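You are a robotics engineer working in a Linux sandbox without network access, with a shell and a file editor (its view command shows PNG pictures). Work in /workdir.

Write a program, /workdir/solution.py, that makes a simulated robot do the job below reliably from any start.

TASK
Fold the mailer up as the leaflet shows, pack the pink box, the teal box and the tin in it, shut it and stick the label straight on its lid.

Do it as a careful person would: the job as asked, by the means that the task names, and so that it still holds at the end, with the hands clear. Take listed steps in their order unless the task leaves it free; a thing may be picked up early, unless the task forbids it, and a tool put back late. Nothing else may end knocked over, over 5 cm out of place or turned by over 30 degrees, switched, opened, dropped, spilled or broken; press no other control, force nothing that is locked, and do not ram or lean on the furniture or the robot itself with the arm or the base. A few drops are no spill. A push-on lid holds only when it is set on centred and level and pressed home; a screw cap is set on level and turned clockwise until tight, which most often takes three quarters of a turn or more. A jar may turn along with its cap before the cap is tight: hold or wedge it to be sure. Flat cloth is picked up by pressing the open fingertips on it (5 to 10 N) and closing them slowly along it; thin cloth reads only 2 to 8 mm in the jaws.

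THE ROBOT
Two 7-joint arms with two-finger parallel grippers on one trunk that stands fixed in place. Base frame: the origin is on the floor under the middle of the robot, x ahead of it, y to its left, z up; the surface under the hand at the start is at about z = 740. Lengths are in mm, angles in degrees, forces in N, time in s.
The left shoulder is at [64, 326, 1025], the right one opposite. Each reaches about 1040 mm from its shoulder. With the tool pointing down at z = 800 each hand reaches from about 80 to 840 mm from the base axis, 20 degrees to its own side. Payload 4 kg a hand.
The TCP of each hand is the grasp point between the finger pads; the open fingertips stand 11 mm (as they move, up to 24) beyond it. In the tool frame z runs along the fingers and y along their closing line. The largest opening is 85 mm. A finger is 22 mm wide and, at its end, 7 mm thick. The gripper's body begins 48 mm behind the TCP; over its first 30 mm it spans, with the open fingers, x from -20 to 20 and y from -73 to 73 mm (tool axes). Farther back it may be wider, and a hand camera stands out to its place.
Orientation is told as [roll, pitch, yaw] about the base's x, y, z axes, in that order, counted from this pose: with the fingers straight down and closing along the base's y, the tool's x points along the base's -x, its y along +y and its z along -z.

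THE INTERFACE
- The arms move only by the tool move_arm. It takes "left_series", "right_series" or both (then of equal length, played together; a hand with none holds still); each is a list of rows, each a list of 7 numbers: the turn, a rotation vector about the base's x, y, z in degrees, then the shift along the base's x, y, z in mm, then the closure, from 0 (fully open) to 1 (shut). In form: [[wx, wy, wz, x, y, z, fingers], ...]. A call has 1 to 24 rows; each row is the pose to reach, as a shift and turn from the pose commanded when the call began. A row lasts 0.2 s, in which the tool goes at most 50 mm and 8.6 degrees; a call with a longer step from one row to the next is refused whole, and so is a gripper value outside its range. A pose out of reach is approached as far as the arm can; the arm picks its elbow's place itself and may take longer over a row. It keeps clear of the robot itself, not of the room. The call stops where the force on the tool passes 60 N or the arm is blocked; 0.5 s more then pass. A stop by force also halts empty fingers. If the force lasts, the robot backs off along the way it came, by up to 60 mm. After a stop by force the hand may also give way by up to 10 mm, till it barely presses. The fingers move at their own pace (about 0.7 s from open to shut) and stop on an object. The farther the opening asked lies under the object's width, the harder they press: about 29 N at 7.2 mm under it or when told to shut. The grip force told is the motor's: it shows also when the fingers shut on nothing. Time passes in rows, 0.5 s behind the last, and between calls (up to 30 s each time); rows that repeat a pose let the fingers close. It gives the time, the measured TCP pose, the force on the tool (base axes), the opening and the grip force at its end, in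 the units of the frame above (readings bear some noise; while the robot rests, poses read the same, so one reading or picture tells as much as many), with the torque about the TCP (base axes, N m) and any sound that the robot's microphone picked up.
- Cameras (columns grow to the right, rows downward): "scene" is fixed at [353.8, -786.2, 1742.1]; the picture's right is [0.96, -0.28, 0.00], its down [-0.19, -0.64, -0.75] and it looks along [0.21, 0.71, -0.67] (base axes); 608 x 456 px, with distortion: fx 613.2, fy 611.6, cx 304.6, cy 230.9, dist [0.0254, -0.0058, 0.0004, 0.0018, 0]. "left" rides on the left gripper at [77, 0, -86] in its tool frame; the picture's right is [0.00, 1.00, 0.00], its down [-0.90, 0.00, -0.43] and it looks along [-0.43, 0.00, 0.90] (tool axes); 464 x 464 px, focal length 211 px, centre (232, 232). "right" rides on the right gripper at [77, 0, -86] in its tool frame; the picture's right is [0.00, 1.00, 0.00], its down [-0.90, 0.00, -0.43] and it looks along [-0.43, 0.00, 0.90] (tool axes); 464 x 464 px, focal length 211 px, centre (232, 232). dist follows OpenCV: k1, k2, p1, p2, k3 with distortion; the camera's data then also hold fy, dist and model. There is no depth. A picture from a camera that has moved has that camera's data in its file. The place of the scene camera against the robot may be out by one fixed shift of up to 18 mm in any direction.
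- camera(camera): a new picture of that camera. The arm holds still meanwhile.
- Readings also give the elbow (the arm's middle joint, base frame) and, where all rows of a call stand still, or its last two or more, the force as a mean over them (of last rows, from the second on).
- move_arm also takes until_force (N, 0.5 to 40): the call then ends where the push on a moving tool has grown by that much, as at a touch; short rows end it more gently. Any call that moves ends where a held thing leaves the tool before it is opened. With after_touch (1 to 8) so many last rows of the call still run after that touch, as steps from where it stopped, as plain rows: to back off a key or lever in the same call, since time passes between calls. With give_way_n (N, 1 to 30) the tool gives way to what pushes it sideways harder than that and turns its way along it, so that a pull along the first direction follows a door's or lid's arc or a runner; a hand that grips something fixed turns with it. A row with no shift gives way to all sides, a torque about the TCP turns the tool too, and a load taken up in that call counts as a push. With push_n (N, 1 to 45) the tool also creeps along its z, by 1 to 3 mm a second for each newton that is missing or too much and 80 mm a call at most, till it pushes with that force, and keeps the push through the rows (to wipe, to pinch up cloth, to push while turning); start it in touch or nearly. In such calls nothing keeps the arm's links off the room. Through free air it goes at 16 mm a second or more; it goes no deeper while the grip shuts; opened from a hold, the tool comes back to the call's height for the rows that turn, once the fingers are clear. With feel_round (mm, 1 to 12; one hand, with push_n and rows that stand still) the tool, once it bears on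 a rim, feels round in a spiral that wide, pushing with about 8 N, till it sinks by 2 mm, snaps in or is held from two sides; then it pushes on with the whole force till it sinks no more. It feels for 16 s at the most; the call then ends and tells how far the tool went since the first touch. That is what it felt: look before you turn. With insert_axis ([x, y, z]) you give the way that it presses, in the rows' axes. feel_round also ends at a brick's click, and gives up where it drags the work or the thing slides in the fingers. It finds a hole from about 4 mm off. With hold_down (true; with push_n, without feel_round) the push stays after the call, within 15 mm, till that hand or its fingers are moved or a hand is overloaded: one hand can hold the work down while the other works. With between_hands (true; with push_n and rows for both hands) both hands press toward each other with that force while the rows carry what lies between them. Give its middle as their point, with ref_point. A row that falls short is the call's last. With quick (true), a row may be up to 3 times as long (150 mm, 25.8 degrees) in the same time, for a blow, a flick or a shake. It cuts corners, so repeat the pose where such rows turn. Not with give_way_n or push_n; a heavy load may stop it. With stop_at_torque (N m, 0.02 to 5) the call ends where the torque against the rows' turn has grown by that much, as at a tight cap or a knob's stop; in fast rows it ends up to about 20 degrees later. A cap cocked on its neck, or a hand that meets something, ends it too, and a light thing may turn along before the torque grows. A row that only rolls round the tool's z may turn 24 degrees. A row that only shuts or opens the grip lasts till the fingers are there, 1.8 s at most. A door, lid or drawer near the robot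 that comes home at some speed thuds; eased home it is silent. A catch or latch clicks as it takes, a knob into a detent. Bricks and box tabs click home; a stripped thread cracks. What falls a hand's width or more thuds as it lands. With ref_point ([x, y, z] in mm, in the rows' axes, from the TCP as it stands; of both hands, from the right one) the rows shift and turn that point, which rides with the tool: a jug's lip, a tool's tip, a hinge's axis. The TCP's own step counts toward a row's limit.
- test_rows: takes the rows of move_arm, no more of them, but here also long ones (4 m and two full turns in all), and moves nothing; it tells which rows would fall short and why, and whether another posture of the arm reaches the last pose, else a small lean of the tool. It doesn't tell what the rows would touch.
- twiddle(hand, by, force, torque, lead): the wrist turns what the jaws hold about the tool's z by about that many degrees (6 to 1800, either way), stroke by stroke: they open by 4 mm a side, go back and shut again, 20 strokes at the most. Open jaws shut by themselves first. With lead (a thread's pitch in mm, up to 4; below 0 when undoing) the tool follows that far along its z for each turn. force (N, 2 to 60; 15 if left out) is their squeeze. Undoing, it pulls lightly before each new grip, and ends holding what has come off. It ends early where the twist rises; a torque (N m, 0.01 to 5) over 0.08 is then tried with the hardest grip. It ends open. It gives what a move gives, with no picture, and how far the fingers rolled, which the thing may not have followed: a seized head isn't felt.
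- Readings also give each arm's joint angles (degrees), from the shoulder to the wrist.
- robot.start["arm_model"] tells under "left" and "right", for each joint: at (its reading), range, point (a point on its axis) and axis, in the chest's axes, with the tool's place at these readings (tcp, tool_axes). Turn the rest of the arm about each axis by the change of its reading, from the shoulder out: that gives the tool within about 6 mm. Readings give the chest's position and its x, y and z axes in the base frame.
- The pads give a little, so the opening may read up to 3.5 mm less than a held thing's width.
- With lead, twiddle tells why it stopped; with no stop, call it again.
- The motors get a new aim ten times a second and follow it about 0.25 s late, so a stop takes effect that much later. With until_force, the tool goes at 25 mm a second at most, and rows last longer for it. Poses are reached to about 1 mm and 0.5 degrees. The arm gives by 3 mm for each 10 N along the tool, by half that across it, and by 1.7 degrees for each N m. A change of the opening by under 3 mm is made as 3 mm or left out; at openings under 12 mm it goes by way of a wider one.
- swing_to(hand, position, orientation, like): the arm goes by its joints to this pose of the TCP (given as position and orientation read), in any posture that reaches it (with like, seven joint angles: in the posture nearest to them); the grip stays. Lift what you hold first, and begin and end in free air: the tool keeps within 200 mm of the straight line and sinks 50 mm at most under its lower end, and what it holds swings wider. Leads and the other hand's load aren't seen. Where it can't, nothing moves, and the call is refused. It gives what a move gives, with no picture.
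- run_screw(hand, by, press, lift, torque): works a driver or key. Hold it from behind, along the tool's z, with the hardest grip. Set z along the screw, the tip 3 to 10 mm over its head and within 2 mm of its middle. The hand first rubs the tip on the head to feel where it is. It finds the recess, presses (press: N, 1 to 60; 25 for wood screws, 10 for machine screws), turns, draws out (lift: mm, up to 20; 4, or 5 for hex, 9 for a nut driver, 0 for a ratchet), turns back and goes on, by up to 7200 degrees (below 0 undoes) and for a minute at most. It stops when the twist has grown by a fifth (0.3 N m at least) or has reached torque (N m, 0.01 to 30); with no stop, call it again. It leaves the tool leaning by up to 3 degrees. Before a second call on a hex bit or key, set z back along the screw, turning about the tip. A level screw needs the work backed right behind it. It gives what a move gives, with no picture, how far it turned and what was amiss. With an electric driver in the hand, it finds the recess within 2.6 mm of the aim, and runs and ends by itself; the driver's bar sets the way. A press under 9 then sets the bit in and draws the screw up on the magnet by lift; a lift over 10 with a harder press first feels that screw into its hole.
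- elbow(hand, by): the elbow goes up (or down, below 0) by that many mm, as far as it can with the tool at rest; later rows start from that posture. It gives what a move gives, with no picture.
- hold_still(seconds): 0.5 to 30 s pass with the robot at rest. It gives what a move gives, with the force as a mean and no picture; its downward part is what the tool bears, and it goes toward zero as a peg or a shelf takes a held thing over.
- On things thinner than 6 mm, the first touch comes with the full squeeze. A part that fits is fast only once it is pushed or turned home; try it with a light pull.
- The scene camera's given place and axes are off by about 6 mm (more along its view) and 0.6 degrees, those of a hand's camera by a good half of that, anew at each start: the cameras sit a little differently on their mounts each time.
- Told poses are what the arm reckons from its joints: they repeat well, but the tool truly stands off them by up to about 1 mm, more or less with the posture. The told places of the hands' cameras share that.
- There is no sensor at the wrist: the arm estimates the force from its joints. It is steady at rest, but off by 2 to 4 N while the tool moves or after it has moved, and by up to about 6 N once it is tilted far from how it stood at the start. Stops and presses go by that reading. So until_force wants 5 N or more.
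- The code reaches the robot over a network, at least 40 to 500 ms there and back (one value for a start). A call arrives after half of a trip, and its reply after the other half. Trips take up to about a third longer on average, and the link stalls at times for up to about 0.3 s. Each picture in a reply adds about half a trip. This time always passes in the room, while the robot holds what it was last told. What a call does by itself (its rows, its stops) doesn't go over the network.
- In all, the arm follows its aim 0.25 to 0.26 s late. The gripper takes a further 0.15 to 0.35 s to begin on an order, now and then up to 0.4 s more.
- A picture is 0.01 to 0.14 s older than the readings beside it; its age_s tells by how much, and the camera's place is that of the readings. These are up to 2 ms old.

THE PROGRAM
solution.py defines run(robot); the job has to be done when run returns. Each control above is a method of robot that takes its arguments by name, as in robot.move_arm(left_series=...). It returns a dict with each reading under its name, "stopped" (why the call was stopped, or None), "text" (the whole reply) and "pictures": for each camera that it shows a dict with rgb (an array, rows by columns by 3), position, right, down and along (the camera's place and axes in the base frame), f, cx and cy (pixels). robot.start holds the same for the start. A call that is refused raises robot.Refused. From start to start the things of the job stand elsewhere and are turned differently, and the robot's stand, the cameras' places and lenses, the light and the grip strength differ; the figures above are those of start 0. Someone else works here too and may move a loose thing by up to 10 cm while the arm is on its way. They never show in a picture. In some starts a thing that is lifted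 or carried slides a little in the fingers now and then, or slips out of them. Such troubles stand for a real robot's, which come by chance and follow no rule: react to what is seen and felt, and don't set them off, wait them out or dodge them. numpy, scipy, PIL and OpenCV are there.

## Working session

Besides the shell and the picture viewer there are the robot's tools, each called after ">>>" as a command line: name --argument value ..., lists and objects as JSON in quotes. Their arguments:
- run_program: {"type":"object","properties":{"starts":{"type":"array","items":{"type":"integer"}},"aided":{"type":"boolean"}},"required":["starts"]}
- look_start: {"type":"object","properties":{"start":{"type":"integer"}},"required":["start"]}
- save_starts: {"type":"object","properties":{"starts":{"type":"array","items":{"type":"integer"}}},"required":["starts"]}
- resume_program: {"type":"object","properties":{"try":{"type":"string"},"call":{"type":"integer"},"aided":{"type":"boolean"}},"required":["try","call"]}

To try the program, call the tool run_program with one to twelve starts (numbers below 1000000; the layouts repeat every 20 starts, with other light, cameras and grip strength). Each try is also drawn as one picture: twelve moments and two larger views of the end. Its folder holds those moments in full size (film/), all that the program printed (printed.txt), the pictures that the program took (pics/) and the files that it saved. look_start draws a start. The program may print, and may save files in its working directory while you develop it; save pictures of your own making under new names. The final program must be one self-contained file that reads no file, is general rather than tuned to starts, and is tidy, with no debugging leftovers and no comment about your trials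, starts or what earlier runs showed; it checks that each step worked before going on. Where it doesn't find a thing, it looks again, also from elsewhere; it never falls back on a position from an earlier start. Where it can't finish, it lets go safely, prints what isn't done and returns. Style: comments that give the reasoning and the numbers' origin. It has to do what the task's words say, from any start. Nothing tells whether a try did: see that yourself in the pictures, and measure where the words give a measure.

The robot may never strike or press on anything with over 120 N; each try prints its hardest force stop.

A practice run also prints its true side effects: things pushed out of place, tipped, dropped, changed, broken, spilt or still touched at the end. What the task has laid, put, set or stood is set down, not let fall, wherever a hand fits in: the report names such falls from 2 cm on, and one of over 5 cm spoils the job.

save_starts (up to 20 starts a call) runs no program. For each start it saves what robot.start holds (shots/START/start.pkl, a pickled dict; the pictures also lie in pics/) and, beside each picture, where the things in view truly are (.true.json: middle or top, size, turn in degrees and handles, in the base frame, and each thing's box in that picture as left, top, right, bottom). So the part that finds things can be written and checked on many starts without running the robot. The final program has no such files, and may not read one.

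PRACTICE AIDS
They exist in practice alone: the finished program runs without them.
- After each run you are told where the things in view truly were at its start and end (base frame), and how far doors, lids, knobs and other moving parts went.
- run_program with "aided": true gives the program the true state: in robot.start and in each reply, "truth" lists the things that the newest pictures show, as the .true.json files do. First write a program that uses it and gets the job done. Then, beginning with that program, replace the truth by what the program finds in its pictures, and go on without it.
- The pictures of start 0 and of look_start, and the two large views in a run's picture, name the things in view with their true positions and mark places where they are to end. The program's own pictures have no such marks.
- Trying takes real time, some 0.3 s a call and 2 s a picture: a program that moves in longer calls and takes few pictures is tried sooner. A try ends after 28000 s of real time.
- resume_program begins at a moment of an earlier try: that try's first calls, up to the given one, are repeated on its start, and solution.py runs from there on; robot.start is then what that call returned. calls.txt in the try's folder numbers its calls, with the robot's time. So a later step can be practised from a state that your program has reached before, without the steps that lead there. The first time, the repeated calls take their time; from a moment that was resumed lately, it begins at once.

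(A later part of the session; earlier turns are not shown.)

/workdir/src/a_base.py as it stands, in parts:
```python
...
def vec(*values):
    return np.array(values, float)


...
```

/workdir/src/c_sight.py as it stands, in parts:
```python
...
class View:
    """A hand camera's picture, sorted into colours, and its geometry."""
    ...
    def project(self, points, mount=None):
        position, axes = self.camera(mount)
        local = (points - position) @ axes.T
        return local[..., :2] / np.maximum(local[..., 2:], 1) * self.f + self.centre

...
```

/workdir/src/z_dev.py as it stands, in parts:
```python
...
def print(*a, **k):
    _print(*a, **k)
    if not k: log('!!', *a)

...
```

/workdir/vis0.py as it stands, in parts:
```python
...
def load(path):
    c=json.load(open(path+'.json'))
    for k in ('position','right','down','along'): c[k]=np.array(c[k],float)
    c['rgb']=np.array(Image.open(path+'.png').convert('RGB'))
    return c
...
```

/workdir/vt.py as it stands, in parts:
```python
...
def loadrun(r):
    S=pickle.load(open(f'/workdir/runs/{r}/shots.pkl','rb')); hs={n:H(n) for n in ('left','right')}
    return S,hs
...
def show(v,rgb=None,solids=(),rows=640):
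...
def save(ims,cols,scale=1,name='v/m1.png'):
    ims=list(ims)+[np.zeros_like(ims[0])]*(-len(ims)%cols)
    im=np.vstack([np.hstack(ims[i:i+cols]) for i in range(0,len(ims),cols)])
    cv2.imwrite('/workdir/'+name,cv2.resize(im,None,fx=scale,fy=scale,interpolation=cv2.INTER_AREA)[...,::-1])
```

```bash
cd /workdir && cat src/e_move.py src/f_items.py src/g_label.py
```

```text
# ------------------------------------------------------ making room, moving the blank
#
# Outlines, in the mailer's frame, of what the hands sweep while they fold: below the height
# of the label feeder, and below that of the things to be packed (with a lane behind the lid).

HANDS_ZONE = prism([(-385, -105), (-385, 105), (-265, 138), (215, 135), (275, 118), (302, 16),
                    (302, -50), (270, -195), (200, -235), (-265, -135)], 0, 1)
LOW_ZONES = (prism(mirrored((275, -130), (275, 130)), 0, 1), prism(mirrored((185, 0), (185, 300)), 0, 1))
HUB = vec(0, 35, 0)     # middle of the smallest circle round the blank, close to its centre of mass


def low_zones(*frames):
    return [frame.at(zone) for frame in frames for zone in LOW_ZONES]


def rim(solids):
    """Points round what the solids cover of the table, 15 mm apart."""
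    covered = np.uint8(Map.distance(solids) == 0)
    contours = cv2.findContours(covered, cv2.RETR_EXTERNAL, cv2.CHAIN_APPROX_NONE)[0]
    j, i = np.vstack(contours)[::3, 0].T
    return np.c_[Map.XS[i], Map.YS[j], np.full(len(i), TABLE)]


def crowding(table, points):
    """Grows as the points come within 20 mm of an obstacle, and fast once they are in it."""
    return (np.maximum(0, 20 - table.clearance(points)) ** 2).sum(axis=-1)


def work_place(table, state, items, xs, ideal):
    """Where the mailer should lie: clear of obstacles, with few items in the way, near the `ideal`.

    Both arms reach all that they have to with the box between 20 mm right and 100 mm left.
    """
    square = Frame.on_table(*ideal, SQUARE)
    outline = square.local(rim([square.at(HANDS_ZONE),
                                *mailer_solids({**state, 'x': ideal[0], 'y': ideal[1], 'yaw': SQUARE})]))

    def cost(place):
        box = Frame.on_table(*place, SQUARE)
        return (crowding(table, box.at(outline)) / 10 + np.abs(np.subtract(place, ideal)) @ (1, 0.2)
                + 8 * (Map.away(low_zones(box), items.values()) <= 35).sum())

    x, y = min(product(xs, range(-20, 101, 10)), key=cost)
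    return Frame.on_table(x, y, SQUARE)


def route(table, state, goal):
    """Frames that lead the mailer to the goal: straight, or turning it where there is room."""
    box = frame_of(state)
    outline = box.local(rim(mailer_solids(state))) - HUB
    start, turn = np.r_[box.at(HUB)[:2], state['yaw']], wrap(SQUARE - state['yaw'])
    ways = []
    for turn in (turn, turn - 360 * np.sign(turn)):
        end = np.r_[goal.at(HUB)[:2], start[2] + turn]
        ways.append([start, end])
        for x, y in product(np.arange(table.edge + 45, 680, 25), range(-120, 170, 25)):
            ways.append([start, (x, y, start[2]), (x, y, end[2]), end])

    def stops(keys):
        return np.array(sweep(vec, *np.array(keys) * (1, 1, 3), step=15)) / (1, 1, 3)

    def cost(keys):
        x, y, yaw = stops(keys).T[..., None]
        points = np.stack([x + cos(yaw) * outline[:, 0] - sin(yaw) * outline[:, 1],
                           y + sin(yaw) * outline[:, 0] + cos(yaw) * outline[:, 1]], axis=-1)
        return len(x) + crowding(table, points).sum() / 100

    return [Frame.on_table(*stop).shifted(*-HUB) for stop in stops(min(ways, key=cost))]


def choose_ear(rig, table, state, items, walls, frames):
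    """The hand and ear with which the blank gets farthest along the frames, and how many it passes."""
    box = frame_of(state)

    def drawback(choice):
        hand, ear = choice
        end, held = ear.at_end(0, 0).p, ear.holding(0).p
        room = min([table.clearance(end[None])[0]]
                   + [np.hypot(item['x'] - end[0], item['y'] - end[1]) for item in items.values()])
        return (10 * max(0, 60 - room)                                  # for the open finger
                + max(0, 60 + hand.side * (end[1] - held[1]))           # arms should not cross
                - 100 * (state['ear', ear.side, ear.wall] > 30) - 40 * (ear.side == LEFT))

    choices = sorted([(hand, Ear(box, side, wall, camera)) for hand, side, wall, camera
                      in product(rig.hands.values(), (LEFT, RIGHT), walls, (1, -1))], key=drawback)
    for (low, high), share in product(((-np.inf, 100), (100, 250)), (1, 0.7, 0.4, 0.2)):
        count = max(1, round(share * len(frames)))
        for hand, ear in (choice for choice in choices if low <= drawback(choice) < high):
            poses = [ear._replace(box=frame).pinch(0, 80, slant=90) for frame in [box] + frames[:count]]
            if (hand.best_room(ear.lifting()[::9] + poses) > 8
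                    and rig.hands[-hand.side].best_room([ear.holding(0)]) > 8):
                return hand, ear, count
    raise Trouble('no ear of the blank can be reached')


def drag_by_ear(hand, ear, flat, frames):
    """Pressed fingertips would hold the blank to the table as fast as to themselves: it needs a handle."""
    holder, there = hand.rig.hands[-hand.side], ear._replace(box=frames[-1])
    # As the jaws open, the ear springs back against one of them and sets the blank back by 8 mm.
    way = [ear._replace(box=frame).pinch(0, 80, slant=90) for frame in frames]
    way.append(there.pinch(0, 80, slant=90, out=8))
    take_ear(hand, ear, flat, 90, way)
    away = [ear.holding(15), ear.holding(90, 100)]  # from the other wrist, if the arm can
    if holder.arm.room(holder.read('joint angles'), holder.aim, away) > 5:
        holder.go(*away)
    holder.reach([holder.parking()])
    hand.go(*way, *[way[-1].opened(76)] * 5, hand.arm.lifted(way[-1].opened(76), 100))
    if ear.side == RIGHT:   # left raised, it would prop its wall off the floor panel
        hand.go(*there.flattening(), step=15)
    hand.reach([hand.parking()])


def drag_by_wall(rig, box, frames):
    way = [wall_grip(frame, RIGHT, 16) for frame in frames]
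    hand = take_front_wall(rig, box, RIGHT, way)
    hand.go(*way)
    leave_front_wall(hand, frames[-1])


# -------------------------------------------------------------------------- packing
#
# The left hand does it, its jaws closing along the box. It leans 12 degrees to the front and
# takes each thing a little before its middle, to keep off the upright lid. The far end of the
# box is filled first, so that a thing that slips does not land on another.

BOX_SLOTS = {RIGHT: (46, 19), LEFT: (-46, 19)}
TIN_SLOT = (0, -16)
GRIP_OFFSET = {'pink box': 8, 'teal box': 8, 'tin': 1}
SKIM = 36   # things travel this high: over the others (24), yet too low to come to harm


def item_grip(frame, lean, offset, z=0):
    """On a thing that stands `z` over the frame."""
    return frame.tip((0, -offset, 11 + z), leaning(LEFT, 0, lean), 42).opened(0)


def from_shoulder(x, y):
    """Distance and bearing from the left shoulder."""
    return np.hypot(x - 60, y - 330), np.degrees(np.arctan2(y - 330, x - 60))


def grip_frames(table, name, item, solids):
    """The frames in which the jaws fit the thing, the best first: room beside it, the arm straight on."""
    straight = from_shoulder(item['x'], item['y'])[1] - 80
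    yaws = straight + np.arange(0, 360, 30) if name == 'tin' else item['yaw'] + np.arange(0, 360, 90)
    low, tall = (Map.distance([solid for solid in solids if solid[:, 2].max() > TABLE + z]) for z in (10, 70))

    def drawback(frame):
        fingers = frame.at([(x, y, 0) for x in (-40, -28, 28, 40) for y in (-18, 4)])
        body = frame.at([(-73, -25, 0), (73, -25, 0), (0, -40, 0), (0, -110, 0)])
        room = min(table.clearance(fingers).min() - 12, Map.read(low, fingers).min() - 5)
        return (40 * max(0, -room) + 10 * max(0, 20 - Map.read(tall, body).min())
                + abs(wrap(spin_of(frame.R)[2] - straight)))

    return sorted([Frame.on_table(item['x'], item['y'], yaw) for yaw in yaws], key=drawback)


def way_into(box, slot):
    """(frame, height) from beside the box over its left wall, keeping to the front, down into the slot."""
    beside, (x, y) = box.shifted(-215, -24, 0), slot
    entry = box.shifted(x - 20, -24, 3) if y < 0 else box.shifted(x, y, 3)
    return [(beside, SKIM), (beside, 61), (entry, 58), (box.shifted(x, y, 3), 58), (box.shifted(x, y, 3), -1)]


def carry_item(hand, name, grip, way, wide):
    """Take the thing, the jaws `wide` open, carry it along and set it down at the last pose by touch."""
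    hand.go(grip.opened(wide).backed(45))
    if hand.go(grip.opened(wide), until_force=12):
        raise Trouble(f'a finger met something beside the {name}')
    hand.go(*[grip] * 5)
    check_grip(hand, 18, 47, f'the {name}')     # 42 or 44 mm across, or half that if it has tipped over
    hand.go(*way[:-1], step=40, carrying=True)
    check_grip(hand, 18, 47, f'the {name}')
    if hand.go(way[-1], until_force=12, carrying=True) and hand.aim.p[2] > way[-1].p[2] + 12:
        hand.go(way[-2], *way[:-2][::-1], step=40, carrying=True)
        hand.go(grip, until_force=12, carrying=True)
        raise Trouble(f'the {name} met something on its way down, and was put back')
    loose = hand.aim.opened(52)
    hand.go(*[loose] * 5, loose.raised(90), step=20)


def free_spot(table, solids, others, item):
    """The nearest place off these solids with room all round, in easy reach; failing that, a tighter one."""
    reach = from_shoulder(*Map.CELLS.T[:2])[0]
    for room, near, far in ((58, 370, 730), (42, 330, 800)):
        good = (table.field > room) & (Map.distance(solids) > 55) & (Map.distance(others) > room + 10)
        spots = Map.CELLS[good.ravel() & (Map.CELLS[:, 0] > table.edge + room - 8) & (Map.CELLS[:, 1] > 150)
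                          & (reach > near) & (reach < far)]
        if len(spots):
            return spots[np.linalg.norm(spots - frame_of(item).origin, axis=1).argmin()]
    raise Trouble('there is no free place on the table')


def seen_inside(box, name, views):
    """Where in the box the thing's top shows (good to 10 mm), if half of it or more does."""
    spots = np.array([(x, y, 25) for x in range(-84, 85, 3) for y in range(-48, 49, 3)])
    shows = max((view.sample(np.uint8(view.masks[name]), view.project(box.at(spots))) for view in views),
                key=sum)
    return np.average(spots[:, :2], 0, shows) if shows.sum() * 3 ** 2 > 750 else None
# ------------------------------------------------------------------------ the label
#
# Its frame has x along the lines of print and y toward the feeder. The 20 mm in front of
# the feeder's bar are free to take and bend easily.

FEEDER_TOP = 75.5
LID_TOP = 53
LABEL_PLACE = (19, 1.5, 0)  # the leaflet shows it right of the lid's middle


class LabelGrip(namedtuple('LabelGrip', 'corner skew camera')):
    """A pinch at a front corner, where the label peels easiest; the fingers point `skew` inward."""

    def at(self, frame, height, pitch, gap=0, pulled=0, off=0, ahead=0):
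        """The free strip is bent up by `pitch`; the fingers' nearer corner keeps off the bend."""
        bend = spin(-X * pitch)
        R = bend @ spin(Z * self.corner * self.skew) @ tool(Y, self.camera * X)
        strip = vec(0, -8 - 6 * sin(self.skew) - pulled, off)
        return frame.tip(vec(self.corner * 30, -10 + ahead, height) + bend @ strip, R, gap)

    def peeling(self, feeder):
        def at(*values, **options):
            return self.at(feeder, FEEDER_TOP, *values, **options)

        return [at(25, 24, off=-2), at(25), *sweep(at, 25, 68, step=5)]

    def showing(self, place):
        return [self.at(place, LID_TOP + 100, 68), self.at(place, LID_TOP + 30, 12)]

    def laying(self, place):
        """The far edge, 40 mm from the bend, touches first and stays put while the rest comes down."""
        def at(z):
            return self.at(place, LID_TOP + z, 30, ahead=40 - np.sqrt(40 ** 2 - min(z, 20) ** 2))

        return sweep(at, 34, 5, step=4)

    def all_poses(self, feeder, place):
        return [*self.peeling(feeder), self.at(feeder, FEEDER_TOP, 68, pulled=75), *self.showing(place),
                *self.laying(place), self.laying(place)[-1].backed(70)]


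def choose_label_grip(rig, feeder, place):
    """The feeder stands on the right; which corner suits the arm depends on how it is turned."""
    best = (4, None, None)
    for side, skew, corner, camera in [*product([RIGHT], (15, 30, 0, 45), (RIGHT, LEFT), (1, -1)),
                                       *product([LEFT], (30, 15, 45), [LEFT], (-1, 1))]:
        hand, grip = rig.hands[side], LabelGrip(corner, skew, camera)
        room = hand.best_room(grip.all_poses(feeder, place), 190)
        best = max(best, (room, hand, grip), key=lambda choice: choice[0])
        if room >= ROOM - 2:
            break
    if best[1] is None:
        raise Trouble('the label cannot be reached')
    return best[1:]


def peel_label(hand, grip, feeder):
    """The glue gives way to a steady 6 N within seconds, whereas 12 N would shift the feeder."""
    around, shut, *bend = grip.peeling(feeder)
    hand.go(around, step=8)
    hand.go(*[shut] * 5)
    hand.go(*bend)
    idle = hand.read('contact_force')[2]
    for pulled in np.arange(1.5, 14, 1.5):      # each step adds 2.5 N for as long as it holds
        hand.go(grip.at(feeder, FEEDER_TOP, 68, pulled=pulled))
        for _ in range(5):
            if idle - hand.read('contact_force')[2] > 4.5:
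                hand.rig.pause(4)
    if hand.go(grip.at(feeder, FEEDER_TOP, 68, pulled=75), until_force=10):
        raise Trouble('the label does not come off')


def from_above(hand, place, height):
    """A picture with the camera, which sits 77 mm beside and 86 behind the TCP, right over the place."""
    R = place.R @ tool(-Z, -hand.side * X)
    hand.reach([Pose(place.at((0, 0, LID_TOP + height)) - R @ vec(77, 0, -86), R, 85)], 150)
    return hand.picture()


def label_in_hand(other, place):
    """Where to aim so that the label, as it sits in the fingers over the lid, lands on `place`."""
    def offset(state):
        return Frame((state['x'], state['y'], 0), spin(Z * state['yaw']))

    def solids(state):
        tilted = place.shifted(0, 0, LID_TOP + state['z']).hinged(vec(0, -10, 0), -X * state['tilt'])
        return [tilted.at(offset(state).at(SHEET))]

    shape = LABEL._replace(solids=solids)
    for height in (190, 230):
        views = [from_above(other, place, height)]
        state = search(shape, views, {'x': 0, 'y': 0, 'yaw': 0, 'z': 28, 'tilt': 19},   # it droops by 7
                       [{name: range(-15, 16, 3)} for name in ('x', 'y', 'yaw') * 2])
        state, quality = fit(shape, views, state, {**POSE_DOUBT, 'z': 4, 'tilt': 4})
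        if quality > 0.4:
            return Frame(place.at(offset(state).local(np.zeros(3))), place.R @ offset(state).R.T)
    raise Trouble('the label is not in the fingers')


def label_at(views, place):
    return next((state for state in sightings(LABEL, views, LID_TOP - 1)
                 if np.linalg.norm(frame_of(state).origin - place.origin) < 35), None)


def lay_label(hand, grip, place):
    """Lay it on the lid; the other hand holds it there while the finger under it pulls off the glue."""
    other = hand.rig.hands[-hand.side]

    def pressing(z):
        return place.tip((-grip.corner * 12, 13, LID_TOP + z), leaning(other.side, 30, -5, other.side * X),
                         spot=11 * X)

    for _ in range(3):
        hand.go(*grip.showing(place))
        aim = label_in_hand(other, place)
        other.reach([pressing(70), pressing(-10)], 150)
        hand.go(*grip.laying(aim), step=5)
        other.go(pressing(8))
        other.go(*[pressing(-10)] * 6, step=4)
        loose = grip.at(aim, LID_TOP + 5, 30, 10, off=5)
        hand.go(*[loose] * 5, loose.backed(40), step=3)
        hand.go(loose.backed(70).opened(0))     # if the label has come along, it is held again
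        other.go(pressing(70))
        if label_at([from_above(other, place, 190)], place):
            return
        other.reach([other.parking()])
    raise Trouble('the label does not stay on the lid')


def press_label(hand, place):
    """Dab it all over, the edge that was held last; rubbing would drag the box along."""
    def at(x, y, z):
        return place.tip((x, y, LID_TOP + z), leaning(hand.side, 0, 0))

    dabs = [at(x * way, y, z) for y, way in ((20, 1), (0, -1), (-20, 1))
            for x in (-28, -9.5, 9.5, 28) for z in (14, 2, -6, -6, 14)]
    hand.reach(dabs[::5], 130)
    hand.go(*dabs, dabs[-1].raised(70))
```

```bash
cd /workdir && cat src/h_job.py src/z_dev.py mk.py
```

```text
# -------------------------------------------------------------------------- the job

BOTH = (LEFT, RIGHT)
OVERVIEWS = ((600, 260, 10), (470, 200, 0), (620, 380, 25), (620, 140, 25))   # x, sideways, lean


class Job:
    def __init__(self, robot):
        self.rig = Rig(robot)
        self.hands = self.rig.hands
        self.state = None       # the mailer's place and the angles of its creases
        self.items, self.label, self.table = {}, None, None
        self.first_place = self.place = None

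    @property
    def box(self):
        return frame_of(self.state)

    # Looking

    def pictures(self, sides, pose_of):
        self.rig.send(sides, pose_of)
        return [self.hands[side].picture() for side in sides]

    def overviews(self, views=()):
        """More and more pictures of the whole table, from one place after another."""
        for x, y, lean in OVERVIEWS:
            views = [*views, *self.pictures(BOTH, lambda hand: Pose(
                vec(x, -hand.side * y, TABLE + 340), spin(-Y * lean) @ upright(0), 85))]
            yield views

    def survey(self):
        """Find everything, and fit the cameras' mounts to the blank seen from all round."""
        views = [View(self.rig.robot.start['pictures'][hand.name], hand) for hand in self.hands.values()]
        self.rig.together(lambda side: [self.hands[side].aim.above(330)])
        for hand in self.hands.values():
            hand.swing(hand.station(upright(0)), HOME)
        for views in self.overviews(views):
            self.state, quality = fit(MAILER, views, Map.blank(views), POSE_DOUBT)
            if quality > 0.4:
                break
        else:
            raise Trouble('the flat mailer is not to be seen')
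        x, y, _ = self.box.at(HUB)
        spot = Frame.on_table(min(x, 620), y, SQUARE)
        # Turning tells a shift of the camera from one of the blank; height tells it from a tilt.
        views += self.pictures(BOTH, lambda hand: Pose(spot.at((hand.side * 130, -50, 150)), upright(0), 85))
        views += self.pictures(BOTH, lambda hand: viewpoint(spot, hand.side, -hand.side * 90))
        views += self.pictures(BOTH, lambda hand: Pose(spot.at((hand.side * 130, 40, 150)), upright(180), 85))
        self.state, quality = fit(MAILER, views, self.state, POSE_DOUBT, list(self.hands.values()))
        if quality < 0.6:
            raise Trouble('the pictures of the mailer do not agree')
        self.label = self.find_label(views)
        self.items = {name: self.find_item(name, views) for name in ITEMS}
        self.table = Map(views, mailer_solids(self.state) + self.item_solids())

    def find(self, what, shape, z, views, plausible=lambda state, views: True):
        for views in chain([views], self.overviews()):
            for state in sightings(shape, views, z):
                if plausible(state, views):
                    return state
        raise Trouble(f'the {what} is not to be seen')

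    def find_item(self, name, views, z=0):
        return self.find(name, SHAPES[name], z, views)

    def find_label(self, views):
        def on_feeder(state, views):
            top = frame_of(state).at([(x, y, FEEDER_TOP) for x in (-40, 0, 40) for y in (50, 90)])
            return max(view.sample(np.uint8(view.masks['feeder']), view.project(top)).mean()
                       for view in views) > 0.8

        return self.find('label', LABEL, FEEDER_TOP, views, on_feeder)

    def item_solids(self, but=None):
        return [SHAPES[name].solids(item)[0] for name, item in self.items.items() if name != but]

    def look(self, sides=BOTH, expect=()):
        """Fit the mailer anew. `expect` has the creases that have just been worked, as they usually rest."""
        guess = {**self.state, **dict(expect)}
        spot = Frame.on_table(min(guess['x'], 620), guess['y'], SQUARE)
        for turn in (0, 60, -120):
            views = self.pictures(sides, lambda hand: viewpoint(
                spot, hand.side, lean_and_heading(hand.aim.R)[1] + turn))
            state, quality = locate(views, guess, list(expect))
            if quality > 0.6:
                self.state = state
                return views
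        raise Trouble('the mailer is not to be seen')

    # Doing and checking

    def attempt(self, what, act, sides=BOTH):
        """Run an action; if it goes wrong, the hands at work let go and back out."""
        try:
            act()
            return True
        except Trouble as trouble:
            print(f'While trying to {what}: {trouble}')
            for side in sides:
                self.hands[side].withdraw()
            return False

    def fold(self, what, act, least, expect, sides=BOTH):
        """Do it until the creases stand at their `least` angles; `expect` is how they usually rest."""
        for _ in range(3):
            went_well = self.attempt(what, act, sides)
            self.look(sides, expect if went_well else {name: self.state[name] for name in expect})
            if all(self.state[name] >= angle for name, angle in least.items()):
                return
        raise Trouble(f'could not {what}')

    def park(self, *sides):
        self.rig.send(sides, Hand.parking)

    def lies_at(self, goal, near):
        return (np.linalg.norm(self.box.origin - goal.origin) < near
                and abs(wrap(self.state['yaw'] - SQUARE)) < near / 2)

    # Making room

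    def handle_item(self, name, leans, offset, stops_from, wide=66):
        """Look at the thing from close by, take it, and carry it through the (frame, height) stops."""
        hand = self.hands[LEFT]
        solids = mailer_solids(self.state) + self.item_solids(but=name)

        def poses(frame, lean):
            return [item_grip(at, lean, offset, z) for at, z in [(frame, 0), (frame, SKIM), *stops_from(frame)]]

        for _ in range(4):
            item = self.items[name]
            for lean, frame in product(leans, grip_frames(self.table, name, item, solids)[:3]):
                over = item_grip(frame, lean, offset).opened(wide).backed(120)
                if hand.best_room([over, *poses(frame, lean)]) > 6:
                    break
            else:
                raise Trouble(f'the {name} is out of reach')
            hand.reach([over, *poses(frame, lean)])
            now = self.items[name] = self.find_item(name, [hand.picture()], item['z'])
            turned = 0 if name == 'tin' else wrap(now['yaw'] - item['yaw'], 90)
            moved = np.hypot(now['x'] - item['x'], now['y'] - item['y'])
            if moved < 15 and abs(turned) < 12:
                if np.linalg.norm(hand.aim.p - over.p) > 5:     # it had to look from elsewhere
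                    hand.reach([over, *poses(frame, lean)])
                grip, *way = poses(Frame(frame_of(now).origin, spin(Z * turned) @ frame.R), lean)
                return carry_item(hand, name, grip, way, wide)
        raise Trouble(f'the {name} does not stay put')

    def move_aside(self, name, solids):
        spot = free_spot(self.table, solids + mailer_solids(self.state), self.item_solids(but=name),
                         self.items[name])

        def stops(frame):
            return [(Frame(spot, frame.R), SKIM), (Frame(spot, frame.R), -1)]

        self.park(RIGHT)
        self.attempt(f'move the {name} aside', lambda: self.handle_item(name, (12, 25, 38), 0, stops), [LEFT])
        self.items[name] = self.find_item(name, [self.hands[LEFT].picture()])

    def clear(self, solids):
        """Move the things that lie on the ground of these solids."""
        for _ in range(3 * len(ITEMS)):
            away = dict(zip(self.items, Map.away(solids, self.items.values())))
            if min(away.values()) > 45:
                return
            self.move_aside(min(away, key=away.get), solids)
        raise Trouble('could not clear a place for the mailer')

    def bring_to(self, goal, walls):
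        """Drag the mailer there by an ear of one of these walls, which still lie flat."""
        for _ in range(8):
            if self.lies_at(goal, 10):
                return
            frames = route(self.table, self.state, goal)
            own = [self.box.local(solid) for solid in mailer_solids(self.state)]
            self.clear([frame.at(solid) for frame in frames for solid in own] + low_zones(goal, self.place))
            self.park(*BOTH)
            hand, ear, count = choose_ear(self.rig, self.table, self.state, self.items, walls, frames)
            name = ('ear', ear.side, ear.wall)
            if self.attempt('drag the mailer',
                            lambda: drag_by_ear(hand, ear, self.state[name] < 30, frames[:count])):
                end = frames[count - 1]
                self.state.update(x=end.origin[0], y=end.origin[1], yaw=spin_of(end.R)[2])
            self.look(expect={name: 45 if ear.side == LEFT else 13})
        raise Trouble('could not bring the mailer to its place')

    def lay_out(self):
        """The back wall is worked from behind, so the mailer lies nearer for that than for the rest."""
        edge, standing = self.table.edge, {**self.state, 'back': 90}
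        self.place = work_place(self.table, standing, self.items,
                                np.arange(max(545, edge + 55), max(585, edge + 60), 10), (565, 30))
        nearest = max(470, edge + 35)
        self.first_place = work_place(self.table, self.state, self.items,
                                      np.arange(nearest, max(541, nearest + 1), 10), (520, self.place.origin[1]))
        self.bring_to(self.first_place, (BACK, FRONT))
        self.clear(low_zones(self.first_place, self.place))

    def keep_in_place(self):
        if not self.lies_at(self.place, 20):
            frames = route(self.table, self.state, self.place)
            if self.attempt('put the box back', lambda: drag_by_wall(self.rig, self.box, frames)):
                self.state.update(x=self.place.origin[0], y=self.place.origin[1], yaw=SQUARE)
            self.look()

    # Folding

    def raise_wall(self, wall):
        name = 'back' if wall == BACK else 'front'
        left, right = ('ear', LEFT, wall), ('ear', RIGHT, wall)
        self.fold(f'bend the {name} wall up',
                  lambda: bend_wall(self.rig, self.box, wall, self.state[left] < 30),
                  {name: 45}, {name: 67, left: 13})
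        self.fold(f'crease the {name} wall', lambda: crease_wall(self.rig, self.box, wall, self.state[name]),
                  {name: 80}, {name: 89, left: -39, right: -39})

    def raise_back_wall(self):
        self.raise_wall(BACK)

    def raise_front_wall(self):
        self.bring_to(self.place, (FRONT,))
        self.raise_wall(FRONT)

    def close_side(self, side):
        rig, holder = self.rig, self.hands[-side]
        ears = [('ear', side, wall) for wall in (BACK, FRONT)]
        outer, top, inner = (('outer', side), ('top', side), ('inner', side))
        self.keep_in_place()
        for _ in range(3):
            held = self.box
            if self.attempt('hold the front wall', lambda: take_front_wall(rig, held, holder.side)):
                break
            self.look()
        else:
            raise Trouble('could not hold the front wall')
        self.fold('fold the ears in', lambda: fold_ears(rig, self.box, side),
                  dict.fromkeys(ears, 55), dict.fromkeys(ears, 83), [side])
        self.fold('lift the side flap', lambda: scoop_side(rig, self.box, side, held),
                  {outer: 18}, {outer: 33}, [side])
        self.fold('roll the side wall', lambda: roll_side(rig, self.box, side, self.state[top] + self.state[inner] > 40),
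                  {outer: 80, top: 60, inner: 60}, dict.fromkeys((outer, top, inner), 90), [side])
        leave_front_wall(holder, held)
        self.state.update(dict.fromkeys(ears, 90))
        self.look()

    def close_sides(self):
        for side in BOTH:
            self.close_side(side)

    def place_inside(self, name):
        """Find the thing again. Returns where in the box it lies, or None if it is not in there."""
        views = self.look([LEFT])
        place = seen_inside(self.box, name, views)
        if place is None:
            self.items[name] = self.find_item(name, views)
            place = self.box.local(frame_of(self.items[name]).origin)[:2]
        if (np.abs(place) < (85, 48)).all():
            x, y, _ = self.box.at((*place, 0))
            self.items[name] = {'x': x, 'y': y, 'yaw': self.state['yaw'], 'z': 3}
            return place

    def pack_item(self, name, slot):
        """Returns where in the box it came to lie."""
        place = None
        for tries_left in range(4, -1, -1):
            self.keep_in_place()
            self.park(RIGHT)
            stops, lean, wide = way_into(self.box, slot), 12, 66
            if place is not None:   # between the walls there is less room to open the jaws or to lean
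                stops, lean, wide = stops[-2:], 12 if max(place[1], slot[1]) > -8 else 0, 56
            elif from_shoulder(self.items[name]['x'], self.items[name]['y'])[0] > 760:
                self.move_aside(name, low_zones(self.box))
            self.attempt(f'pack the {name}', lambda: self.handle_item(
                name, [lean], GRIP_OFFSET[name], lambda frame: stops, wide), [LEFT])
            place = self.place_inside(name)
            # One that has slipped in close to a side wall leaves no room for a finger, and may stay.
            if place is not None and (np.linalg.norm(place - slot) < 16 or abs(place[0]) > 48 or tries_left < 2):
                return place
        raise Trouble(f'could not pack the {name}')

    def pack(self):
        pink_at = self.pack_item('pink box', BOX_SLOTS[RIGHT])
        self.pack_item('teal box', BOX_SLOTS[LEFT if pink_at[0] > 0 else RIGHT])
        self.pack_item('tin', TIN_SLOT)

    def shut(self):
        rig, wings = self.rig, [('wing', side) for side in BOTH]
        self.keep_in_place()
        self.look()
        self.fold('bend the wings in', lambda: bend_wings(rig, self.box),
                  dict.fromkeys(wings, 45), dict.fromkeys(wings, 67))
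        self.fold('crease the wings', lambda: crease_wings(rig, self.box),
                  dict.fromkeys(wings, 82), dict.fromkeys(wings, 97))
        self.fold('bend the tuck flap', lambda: bend_tuck(rig, self.box), {'tuck': 30}, {'tuck': 46})
        self.fold('shut the lid', lambda: shut_lid(rig, self.box, self.state['lid'], self.state['tuck']),
                  {'lid': 72}, {'lid': 90, 'tuck': 90})

    # Labelling

    def label_place(self):
        return self.box.shifted(*LABEL_PLACE)

    def move_label(self):
        close = frame_of(self.label).tip((0, -30, 180), leaning(RIGHT, 0, 15), 85)
        self.label = self.find_label(self.pictures([RIGHT], lambda hand: close))
        feeder, place = frame_of(self.label), self.label_place()
        self.park(*BOTH)
        hand, grip = choose_label_grip(self.rig, feeder, place)
        hand.reach(grip.all_poses(feeder, place), 190, back=40)
        peel_label(hand, grip, feeder)
        lay_label(hand, grip, place)

    def label_on_lid(self):
        return label_at(self.look(), self.label_place())

    def stick_label(self):
        for _ in range(3):
            self.attempt('move the label', self.move_label)
            label = self.label_on_lid()
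            if label:
                break
        else:
            raise Trouble('could not get the label onto the lid')
        self.park(LEFT)
        press_label(self.hands[RIGHT], Frame.on_table(label['x'], label['y'], label['yaw']))
        label = self.label_on_lid()
        if not label or abs(wrap(label['yaw'] - self.state['yaw'], 180)) > 6:
            raise Trouble('the label does not lie straight on the lid')


def run(robot):
    job = Job(robot)
    steps = [('find the things', job.survey), ('lay the blank out', job.lay_out),
             ('raise the back wall', job.raise_back_wall), ('raise the front wall', job.raise_front_wall),
             ('close the sides', job.close_sides), ('pack the things', job.pack),
             ('shut the lid', job.shut), ('stick the label on', job.stick_label)]
    try:
        while steps:
            steps[0][1]()
            del steps[0]
        print('The mailer is folded, packed, shut and labelled.')
    except Trouble as trouble:
        print(f'Stopped: {trouble}. Not done: {", ".join(what for what, _ in steps)}.')
        for hand in job.hands.values():
            hand.withdraw()
    with suppress(Trouble):
        job.park(*BOTH)
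# ---- development only
import pickle, traceback, os, time
SHOTS, TRUTH, AT, LOG, EXPERIMENT = [], {}, {}, open('log.txt', 'w'), None
JOINTS = []
NAMES = {'front wall': 'front', 'back wall': 'back', 'lid': 'lid', 'tuck flap': 'tuck'}
for _sn, _s in (('left', -1), ('right', 1)):
    NAMES.update({f'{_sn} front ear': ('ear', _s, -1), f'{_sn} back ear': ('ear', _s, 1), f'{_sn} lid wing': ('wing', _s),
                  f'{_sn} outer wall': ('outer', _s), f'{_sn} wall top': ('top', _s), f'{_sn} inner wall': ('inner', _s)})
def log(*a): print(*a, file=LOG, flush=True)
_print = print
def print(*a, **k):
    _print(*a, **k)
    if not k: log('!!', *a)

class Spy:
    def __init__(self, robot):
        self.r, self.start, self.Refused, self.tag, self.n, self.t = robot, robot.start, robot.Refused, 'start', 0, 0
        self.note(robot.start)
        for c in ('left', 'right'):
            if c in robot.start.get('pictures', {}): SHOTS.append(dict(tag='start', cam=c, pic=robot.start['pictures'][c], truth=dict(TRUTH), n=0))
    def note(self, rep):
        for t in rep.get('truth') or []: TRUTH[t['name']] = {**t, 'n': self.n}
        self.t = rep.get('t', self.t)
    def __getattr__(self, name):
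        f = getattr(self.r, name)
        def call(**kw):
            try: rep = f(**kw)
            except self.Refused as e:
                log('   refused', name, e); raise
            self.n += 1; self.note(rep)
            if name == 'camera': SHOTS.append(dict(tag=self.tag, cam=kw['camera'], pic=rep['pictures'][kw['camera']], truth=dict(TRUTH), n=self.n))
            if name == 'swing_to': log(f'   swing {kw["hand"]} #{self.n}')
            if rep.get('stopped') or 'out of reach' in rep.get('text', ''): log(f'   stop #{self.n}', rep.get('stopped'), [l for l in rep['text'].split('\n') if 'reach' in l][:1])
            if name != 'camera': JOINTS.append((self.n, name, self.tag, [rep.get(h + '_joint angles') for h in ('left', 'right')], [(rep.get(h + '_position'), rep.get(h + '_orientation'), rep.get(h + '_contact_force'), rep.get(h + '_finger_gap')) for h in ('left', 'right')], kw))
            if rep.get('heard'): log(f'   heard #{self.n}', rep['heard'])
            return rep
        return call

def instrument(job, spy):
    def short(n): return ''.join(w[0] for w in n.split())
    def terr(state, name, per=360):
        t = TRUTH.get(name)
        if not t: return f"{state['x']:.0f},{state['y']:.0f},{state['yaw']:.0f}"
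        return f"{t['centre'][0]:.0f},{t['centre'][1]:.0f},{t['yaw']:.0f} err {state['x']-t['centre'][0]:.1f},{state['y']-t['centre'][1]:.1f},{wrap(state['yaw']-t['yaw'], per):.1f}" + (f" tilt {t['tilt']}" if t.get('tilt') else '')
    def wrapm(name, before=None, after=None):
        f = getattr(job, name)
        def g(*a, **k):
            if before: before(*a, **k)
            r = f(*a, **k)
            if after: after(r, *a, **k)
            return r
        setattr(job, name, g)
    def after_look(r, *a, **k):
        s = job.state; js = ''
        for n, key in NAMES.items():
            t = TRUTH.get('mailer ' + n, {}); tv = t.get('now'); old = '?' if t.get('n', 0) < spy.n - 2 else ''
            if key in dict(k.get('expect', a[1] if len(a) > 1 else ())) or (tv is not None and abs(tv - s[key]) > 8 and not old):
                js += f" {short(n)}={s[key]:.0f}" + (f"({tv:.0f}{old})" if tv is not None else '')
        SHOTS[-1]['state'] = dict(s)
        log(f'  look #{spy.n} t={spy.t:.0f} q={QUAL[-1]:.2f}', terr(s, 'mailer'), js)
    def before_attempt(what, *a, **k):
        spy.tag = what; log(what, f'#{spy.n}'); dump()
    wrapm('look', after=after_look); wrapm('attempt', before=before_attempt)
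    wrapm('find_item', after=lambda r, n, *v: log(f'  {n} #{spy.n}', terr(r, n, 90)))
    wrapm('find_label', after=lambda r, v: log(f'  label #{spy.n}', terr(r, 'label')))
    wrapm('label_on_lid', after=lambda r: log('  on lid', r and terr(r, 'label'), r and (job.box.local(frame_of(r).origin).round(1), round(r['yaw'] - job.state['yaw'], 1))))
    wrapm('survey', after=lambda r: log('  survey', terr(job.state, 'mailer'), job.table.edge, [h.mount.round(1) for h in job.hands.values()]))
    wrapm('bring_to', before=lambda goal, w: log('  goal', goal.origin[:2]))
    def dump():
        d = {k: v for k, v in vars(job).items() if k in ('state', 'items', 'label')}
        d.update(table=job.table and vars(job.table), places=[p and p.origin for p in (job.first_place, job.place)],
                 mounts=[h.mount for h in job.hands.values()], start={k: spy.start[k] for k in ('arm_model', 'chest position', 'chest axes')},
                 aims=[tuple(h.aim) for h in job.hands.values()])
        AT[spy.n] = pickle.dumps({**d, 'table': None}); AT['table'] = d['table']
    def keep(name):
        def before(*a):
            log(f'== {name} {a} #{spy.n} t={spy.t:.0f}'); dump()
        wrapm(name, before=before)
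    for name in ('lay_out', 'raise_back_wall', 'raise_front_wall', 'close_side', 'pack', 'shut', 'stick_label'): keep(name)

QUAL = [0]
_fit = fit
def fit(*a, **k):
    r = _fit(*a, **k); QUAL.append(r[1]); return r
_check = check_grip
def check_grip(hand, low, high, what):
    log(f'   grip {what} {hand.gap:.1f}'); _check(hand, low, high, what)
_lih = label_in_hand
def label_in_hand(view, place):
    r = _lih(view, place); t = TRUTH.get('label')
    log('   in hand', place.local(r.origin).round(1), spin_of(place.R.T @ r.R)[2].round(1), round(QUAL[-1], 2), t and ('true', place.local(t['centre']).round(0), round(wrap(t['yaw'] - spin_of(place.R)[2])))); return r
_ce = choose_ear
def choose_ear(*a):
    r = _ce(*a); log('  ear', r[0].name, r[1][1:], r[2], 'of', len(a[-1])); return r
_cl = choose_label_grip
def choose_label_grip(*a):
    r = _cl(*a); log('  label grip', r[0].name, r[1]); return r

_Job, _run = Job, run
def run(robot):
    global Job
    spy = Spy(robot)
    def Job(robot):
        saved = pickle.loads(RESUME) if RESUME else None
        if saved: spy.start = {**spy.start, **saved['start']}
        job = _Job(robot); instrument(job, spy)
        if saved:
            job.state, job.items, job.label = saved['state'], saved['items'], saved['label']
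            job.table = Map.__new__(Map); vars(job.table).update(saved['table'])
            job.first_place, job.place = [p if p is None else Frame.on_table(p[0], p[1], SQUARE) for p in saved['places']]
            for h, m, a in zip(job.hands.values(), saved['mounts'], saved['aims']): h.mount, h.aim = m, Pose(*a)
            for name in SKIP: setattr(job, name, lambda: None)
        if EXPERIMENT: EXPERIMENT(job); raise SystemExit
        return job
    try: _run(spy)
    except SystemExit: pass
    except Exception:
        log('CRASH', traceback.format_exc()); _print('CRASH', traceback.format_exc()[-200:])
    log('end', spy.n, spy.t)
    pickle.dump(SHOTS, open('shots.pkl', 'wb')); pickle.dump(AT, open('at.pkl', 'wb')); pickle.dump(JOINTS, open('joints.pkl', 'wb'))
def tv(*names): return ' '.join(f"{''.join(w[0] for w in n.split())}={TRUTH.get('mailer '+n,{}).get('now',float('nan')):.0f}" for n in names)
"""mk.py final | dev [NNN_startS:K first_step] [extra.py]"""
import sys
P=['a_base','b_robot','c_sight','d_fold','e_move','f_items','g_label','h_job']
s=''.join(open(f'/workdir/src/{p}.py').read().rstrip('\n')+'\n\n\n' for p in P).rstrip('\n')+'\n'
if sys.argv[1]=='dev':
    s+='\n\n'+open('/workdir/src/z_dev.py').read()
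    a=sys.argv[2:]
    if a and '_start' in a[0]:
        import pickle
        r,k=a[0].split(':'); A=pickle.load(open(f'/workdir/runs/{r}/at.pkl','rb')); blob=pickle.dumps({**pickle.loads(A[int(k)]),'table':A['table']})
        order=['survey','lay_out','raise_back_wall','raise_front_wall','close_sides','pack','shut','stick_label']
        s+=f"RESUME={blob!r}\nSKIP={order[:order.index(a[1])]!r}\n"; a=a[2:]
    else: s+='RESUME=None\n'
    for x in a: s+=open(x).read()
compile(s,'solution','exec'); open('/workdir/solution.py','w').write(s)
```

```bash
cd /workdir && cat sp.py vt.py x_slip.py x_s1.py && python3 - <<'E'
import pickle
S=pickle.load(open('/workdir/runs/072_start19/shots.pkl','rb'))
for s in S: print(s['n'],s['cam'],s['tag'])
E
```

```text
"""sp.py run n1 n2 ... : montage of the shots taken at (or just before) these calls, cropped on the mailer"""
from vt import *
r=sys.argv[1]; S,hs=loadrun(r); ims=[]
for a in sys.argv[2:]:
    s=[s for s in S if s['n']<=int(a)][-1]; v=View(s['pic'],hs[s['cam']]); t=s['truth'].get('mailer')
    st=s.get('state') or next((x['state'] for x in S if x['n']>=s['n'] and 'state' in x),None) or [x['state'] for x in S if 'state' in x][-1]
    c=v.project(frame_of(st).at((0,10,35))); im=cv2.resize(s['pic']['rgb'],None,fx=2,fy=2,interpolation=cv2.INTER_CUBIC)
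    im=cv2.getRectSubPix(im,(420,340),tuple(np.clip(c,(210,170),(718,758)).astype(float).tolist())); cv2.putText(im,f"{s['n']} {s['cam']}",(4,14),0,0.5,(255,255,0),1); ims.append(im)
save(ims,3)
import pickle,time,sys,numpy as np,cv2
from fake2 import loadsrc
G=loadsrc('a_base','b_robot','c_sight','d_fold'); globals().update({k:v for k,v in G.items() if k[0]!='_'})
class H:
    def __init__(s,n): s.name=n; s.mount=np.zeros(6)
NAMES={'front wall':'front','back wall':'back','lid':'lid','tuck flap':'tuck'}
for sn,s in (('left',-1),('right',1)):
    NAMES.update({f'{sn} front ear':('ear',s,-1),f'{sn} back ear':('ear',s,1),f'{sn} lid wing':('wing',s),f'{sn} outer wall':('outer',s),f'{sn} wall top':('top',s),f'{sn} inner wall':('inner',s)})
def tstate(T):
    t=T['mailer']; st={'x':t['centre'][0],'y':t['centre'][1],'yaw':t['yaw']}
    for n,k in NAMES.items(): st[k]=T.get('mailer '+n,{}).get('now',0)
    return st
def loadrun(r):
    S=pickle.load(open(f'/workdir/runs/{r}/shots.pkl','rb')); hs={n:H(n) for n in ('left','right')}
    return S,hs
PAL={'table':(0,120,0),'card':(200,150,80),'grey':(128,128,128),'pink box':(255,100,180),'teal box':(0,200,220),'tin':(255,255,0),'label':(255,255,255)}
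def show(v,rgb=None,solids=(),rows=640):
    im=np.zeros((*v.size,3),np.uint8)
    if rgb is None:
        for k,c in PAL.items(): im[v.masks[k]]=c
    else: im=cv2.resize(rgb,None,fx=2,fy=2)
    for so in solids:
        a,b,t=v.outline(so); C=np.vstack(so)
        for p in v.project(C[a]*(1-t)+C[b]*t): cv2.circle(im,(int(round(p[0]*16)),int(round(p[1]*16))),16,(255,0,0),-1,cv2.LINE_AA,4)
    return im[:rows]
def save(ims,cols,scale=1,name='v/m1.png'):
    ims=list(ims)+[np.zeros_like(ims[0])]*(-len(ims)%cols)
    im=np.vstack([np.hstack(ims[i:i+cols]) for i in range(0,len(ims),cols)])
    cv2.imwrite('/workdir/'+name,cv2.resize(im,None,fx=scale,fy=scale,interpolation=cv2.INTER_AREA)[...,::-1])
def slipping(drops):
    def EXPERIMENT(job):
        global carry_item
        c0=carry_item
        def carry(hand,name,grip,way,wide):
            if name not in drops: return c0(hand,name,grip,way,wide)
            x=drops.pop(name); hand.go(grip.opened(wide).backed(45),grip.opened(wide),*[grip]*5)
            a,b=way[2],way[3]; xa,xb=[job.box.local(p.p)[0] for p in (a,b)]
            at=a._replace(p=a.p+(b.p-a.p)*(x-xa)/(xb-xa))
            hand.go(*way[:3],at,*[at.opened(60)]*4); raise Trouble('let go on purpose')
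        carry_item=carry
        l0=job.look
        def look(*a,**k):
            r=l0(*a,**k); log('     ',*[f"{n[:4]} {job.box.local(t['centre']).round()} yaw {t['yaw']:.0f} tilt {t.get('tilt')}" for n in ITEMS for t in [TRUTH.get(n)] if t and t['n']>=job.rig.robot.n-1]); return r
        job.look=look
        try: job.pack(); job.shut()
        except Trouble as e: log('STOP',e)
    return EXPERIMENT
EXPERIMENT=slipping({'pink box':-97,'teal box':-84,'tin':-40})
0 right start
5 left pack the pink box
12 left pack the pink box
18 left pack the pink box
19 right pack the pink box
21 left pack the pink box
22 right pack the pink box
24 left pack the pink box
25 right pack the pink box
27 left pack the pink box
28 right pack the pink box
```

```bash
cd /workdir && cat > t19.py <<'E'
from vt import *
S,hs=loadrun('072_start19'); ims=[]
for s in S:
    if s['n'] in (12,18,21,24,27,19):
        v=View(s['pic'],hs[s['cam']]); c=v.project(vec(574,143,761))
        for im in (cv2.resize(s['pic']['rgb'],None,fx=2,fy=2), show(v,rows=928)):
            ims.append(cv2.getRectSubPix(im,(240,240),tuple(np.clip(c,120,808).astype(float).tolist())))
save(ims,4)
E
python3 t19.py
```

```text
(no output)
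```

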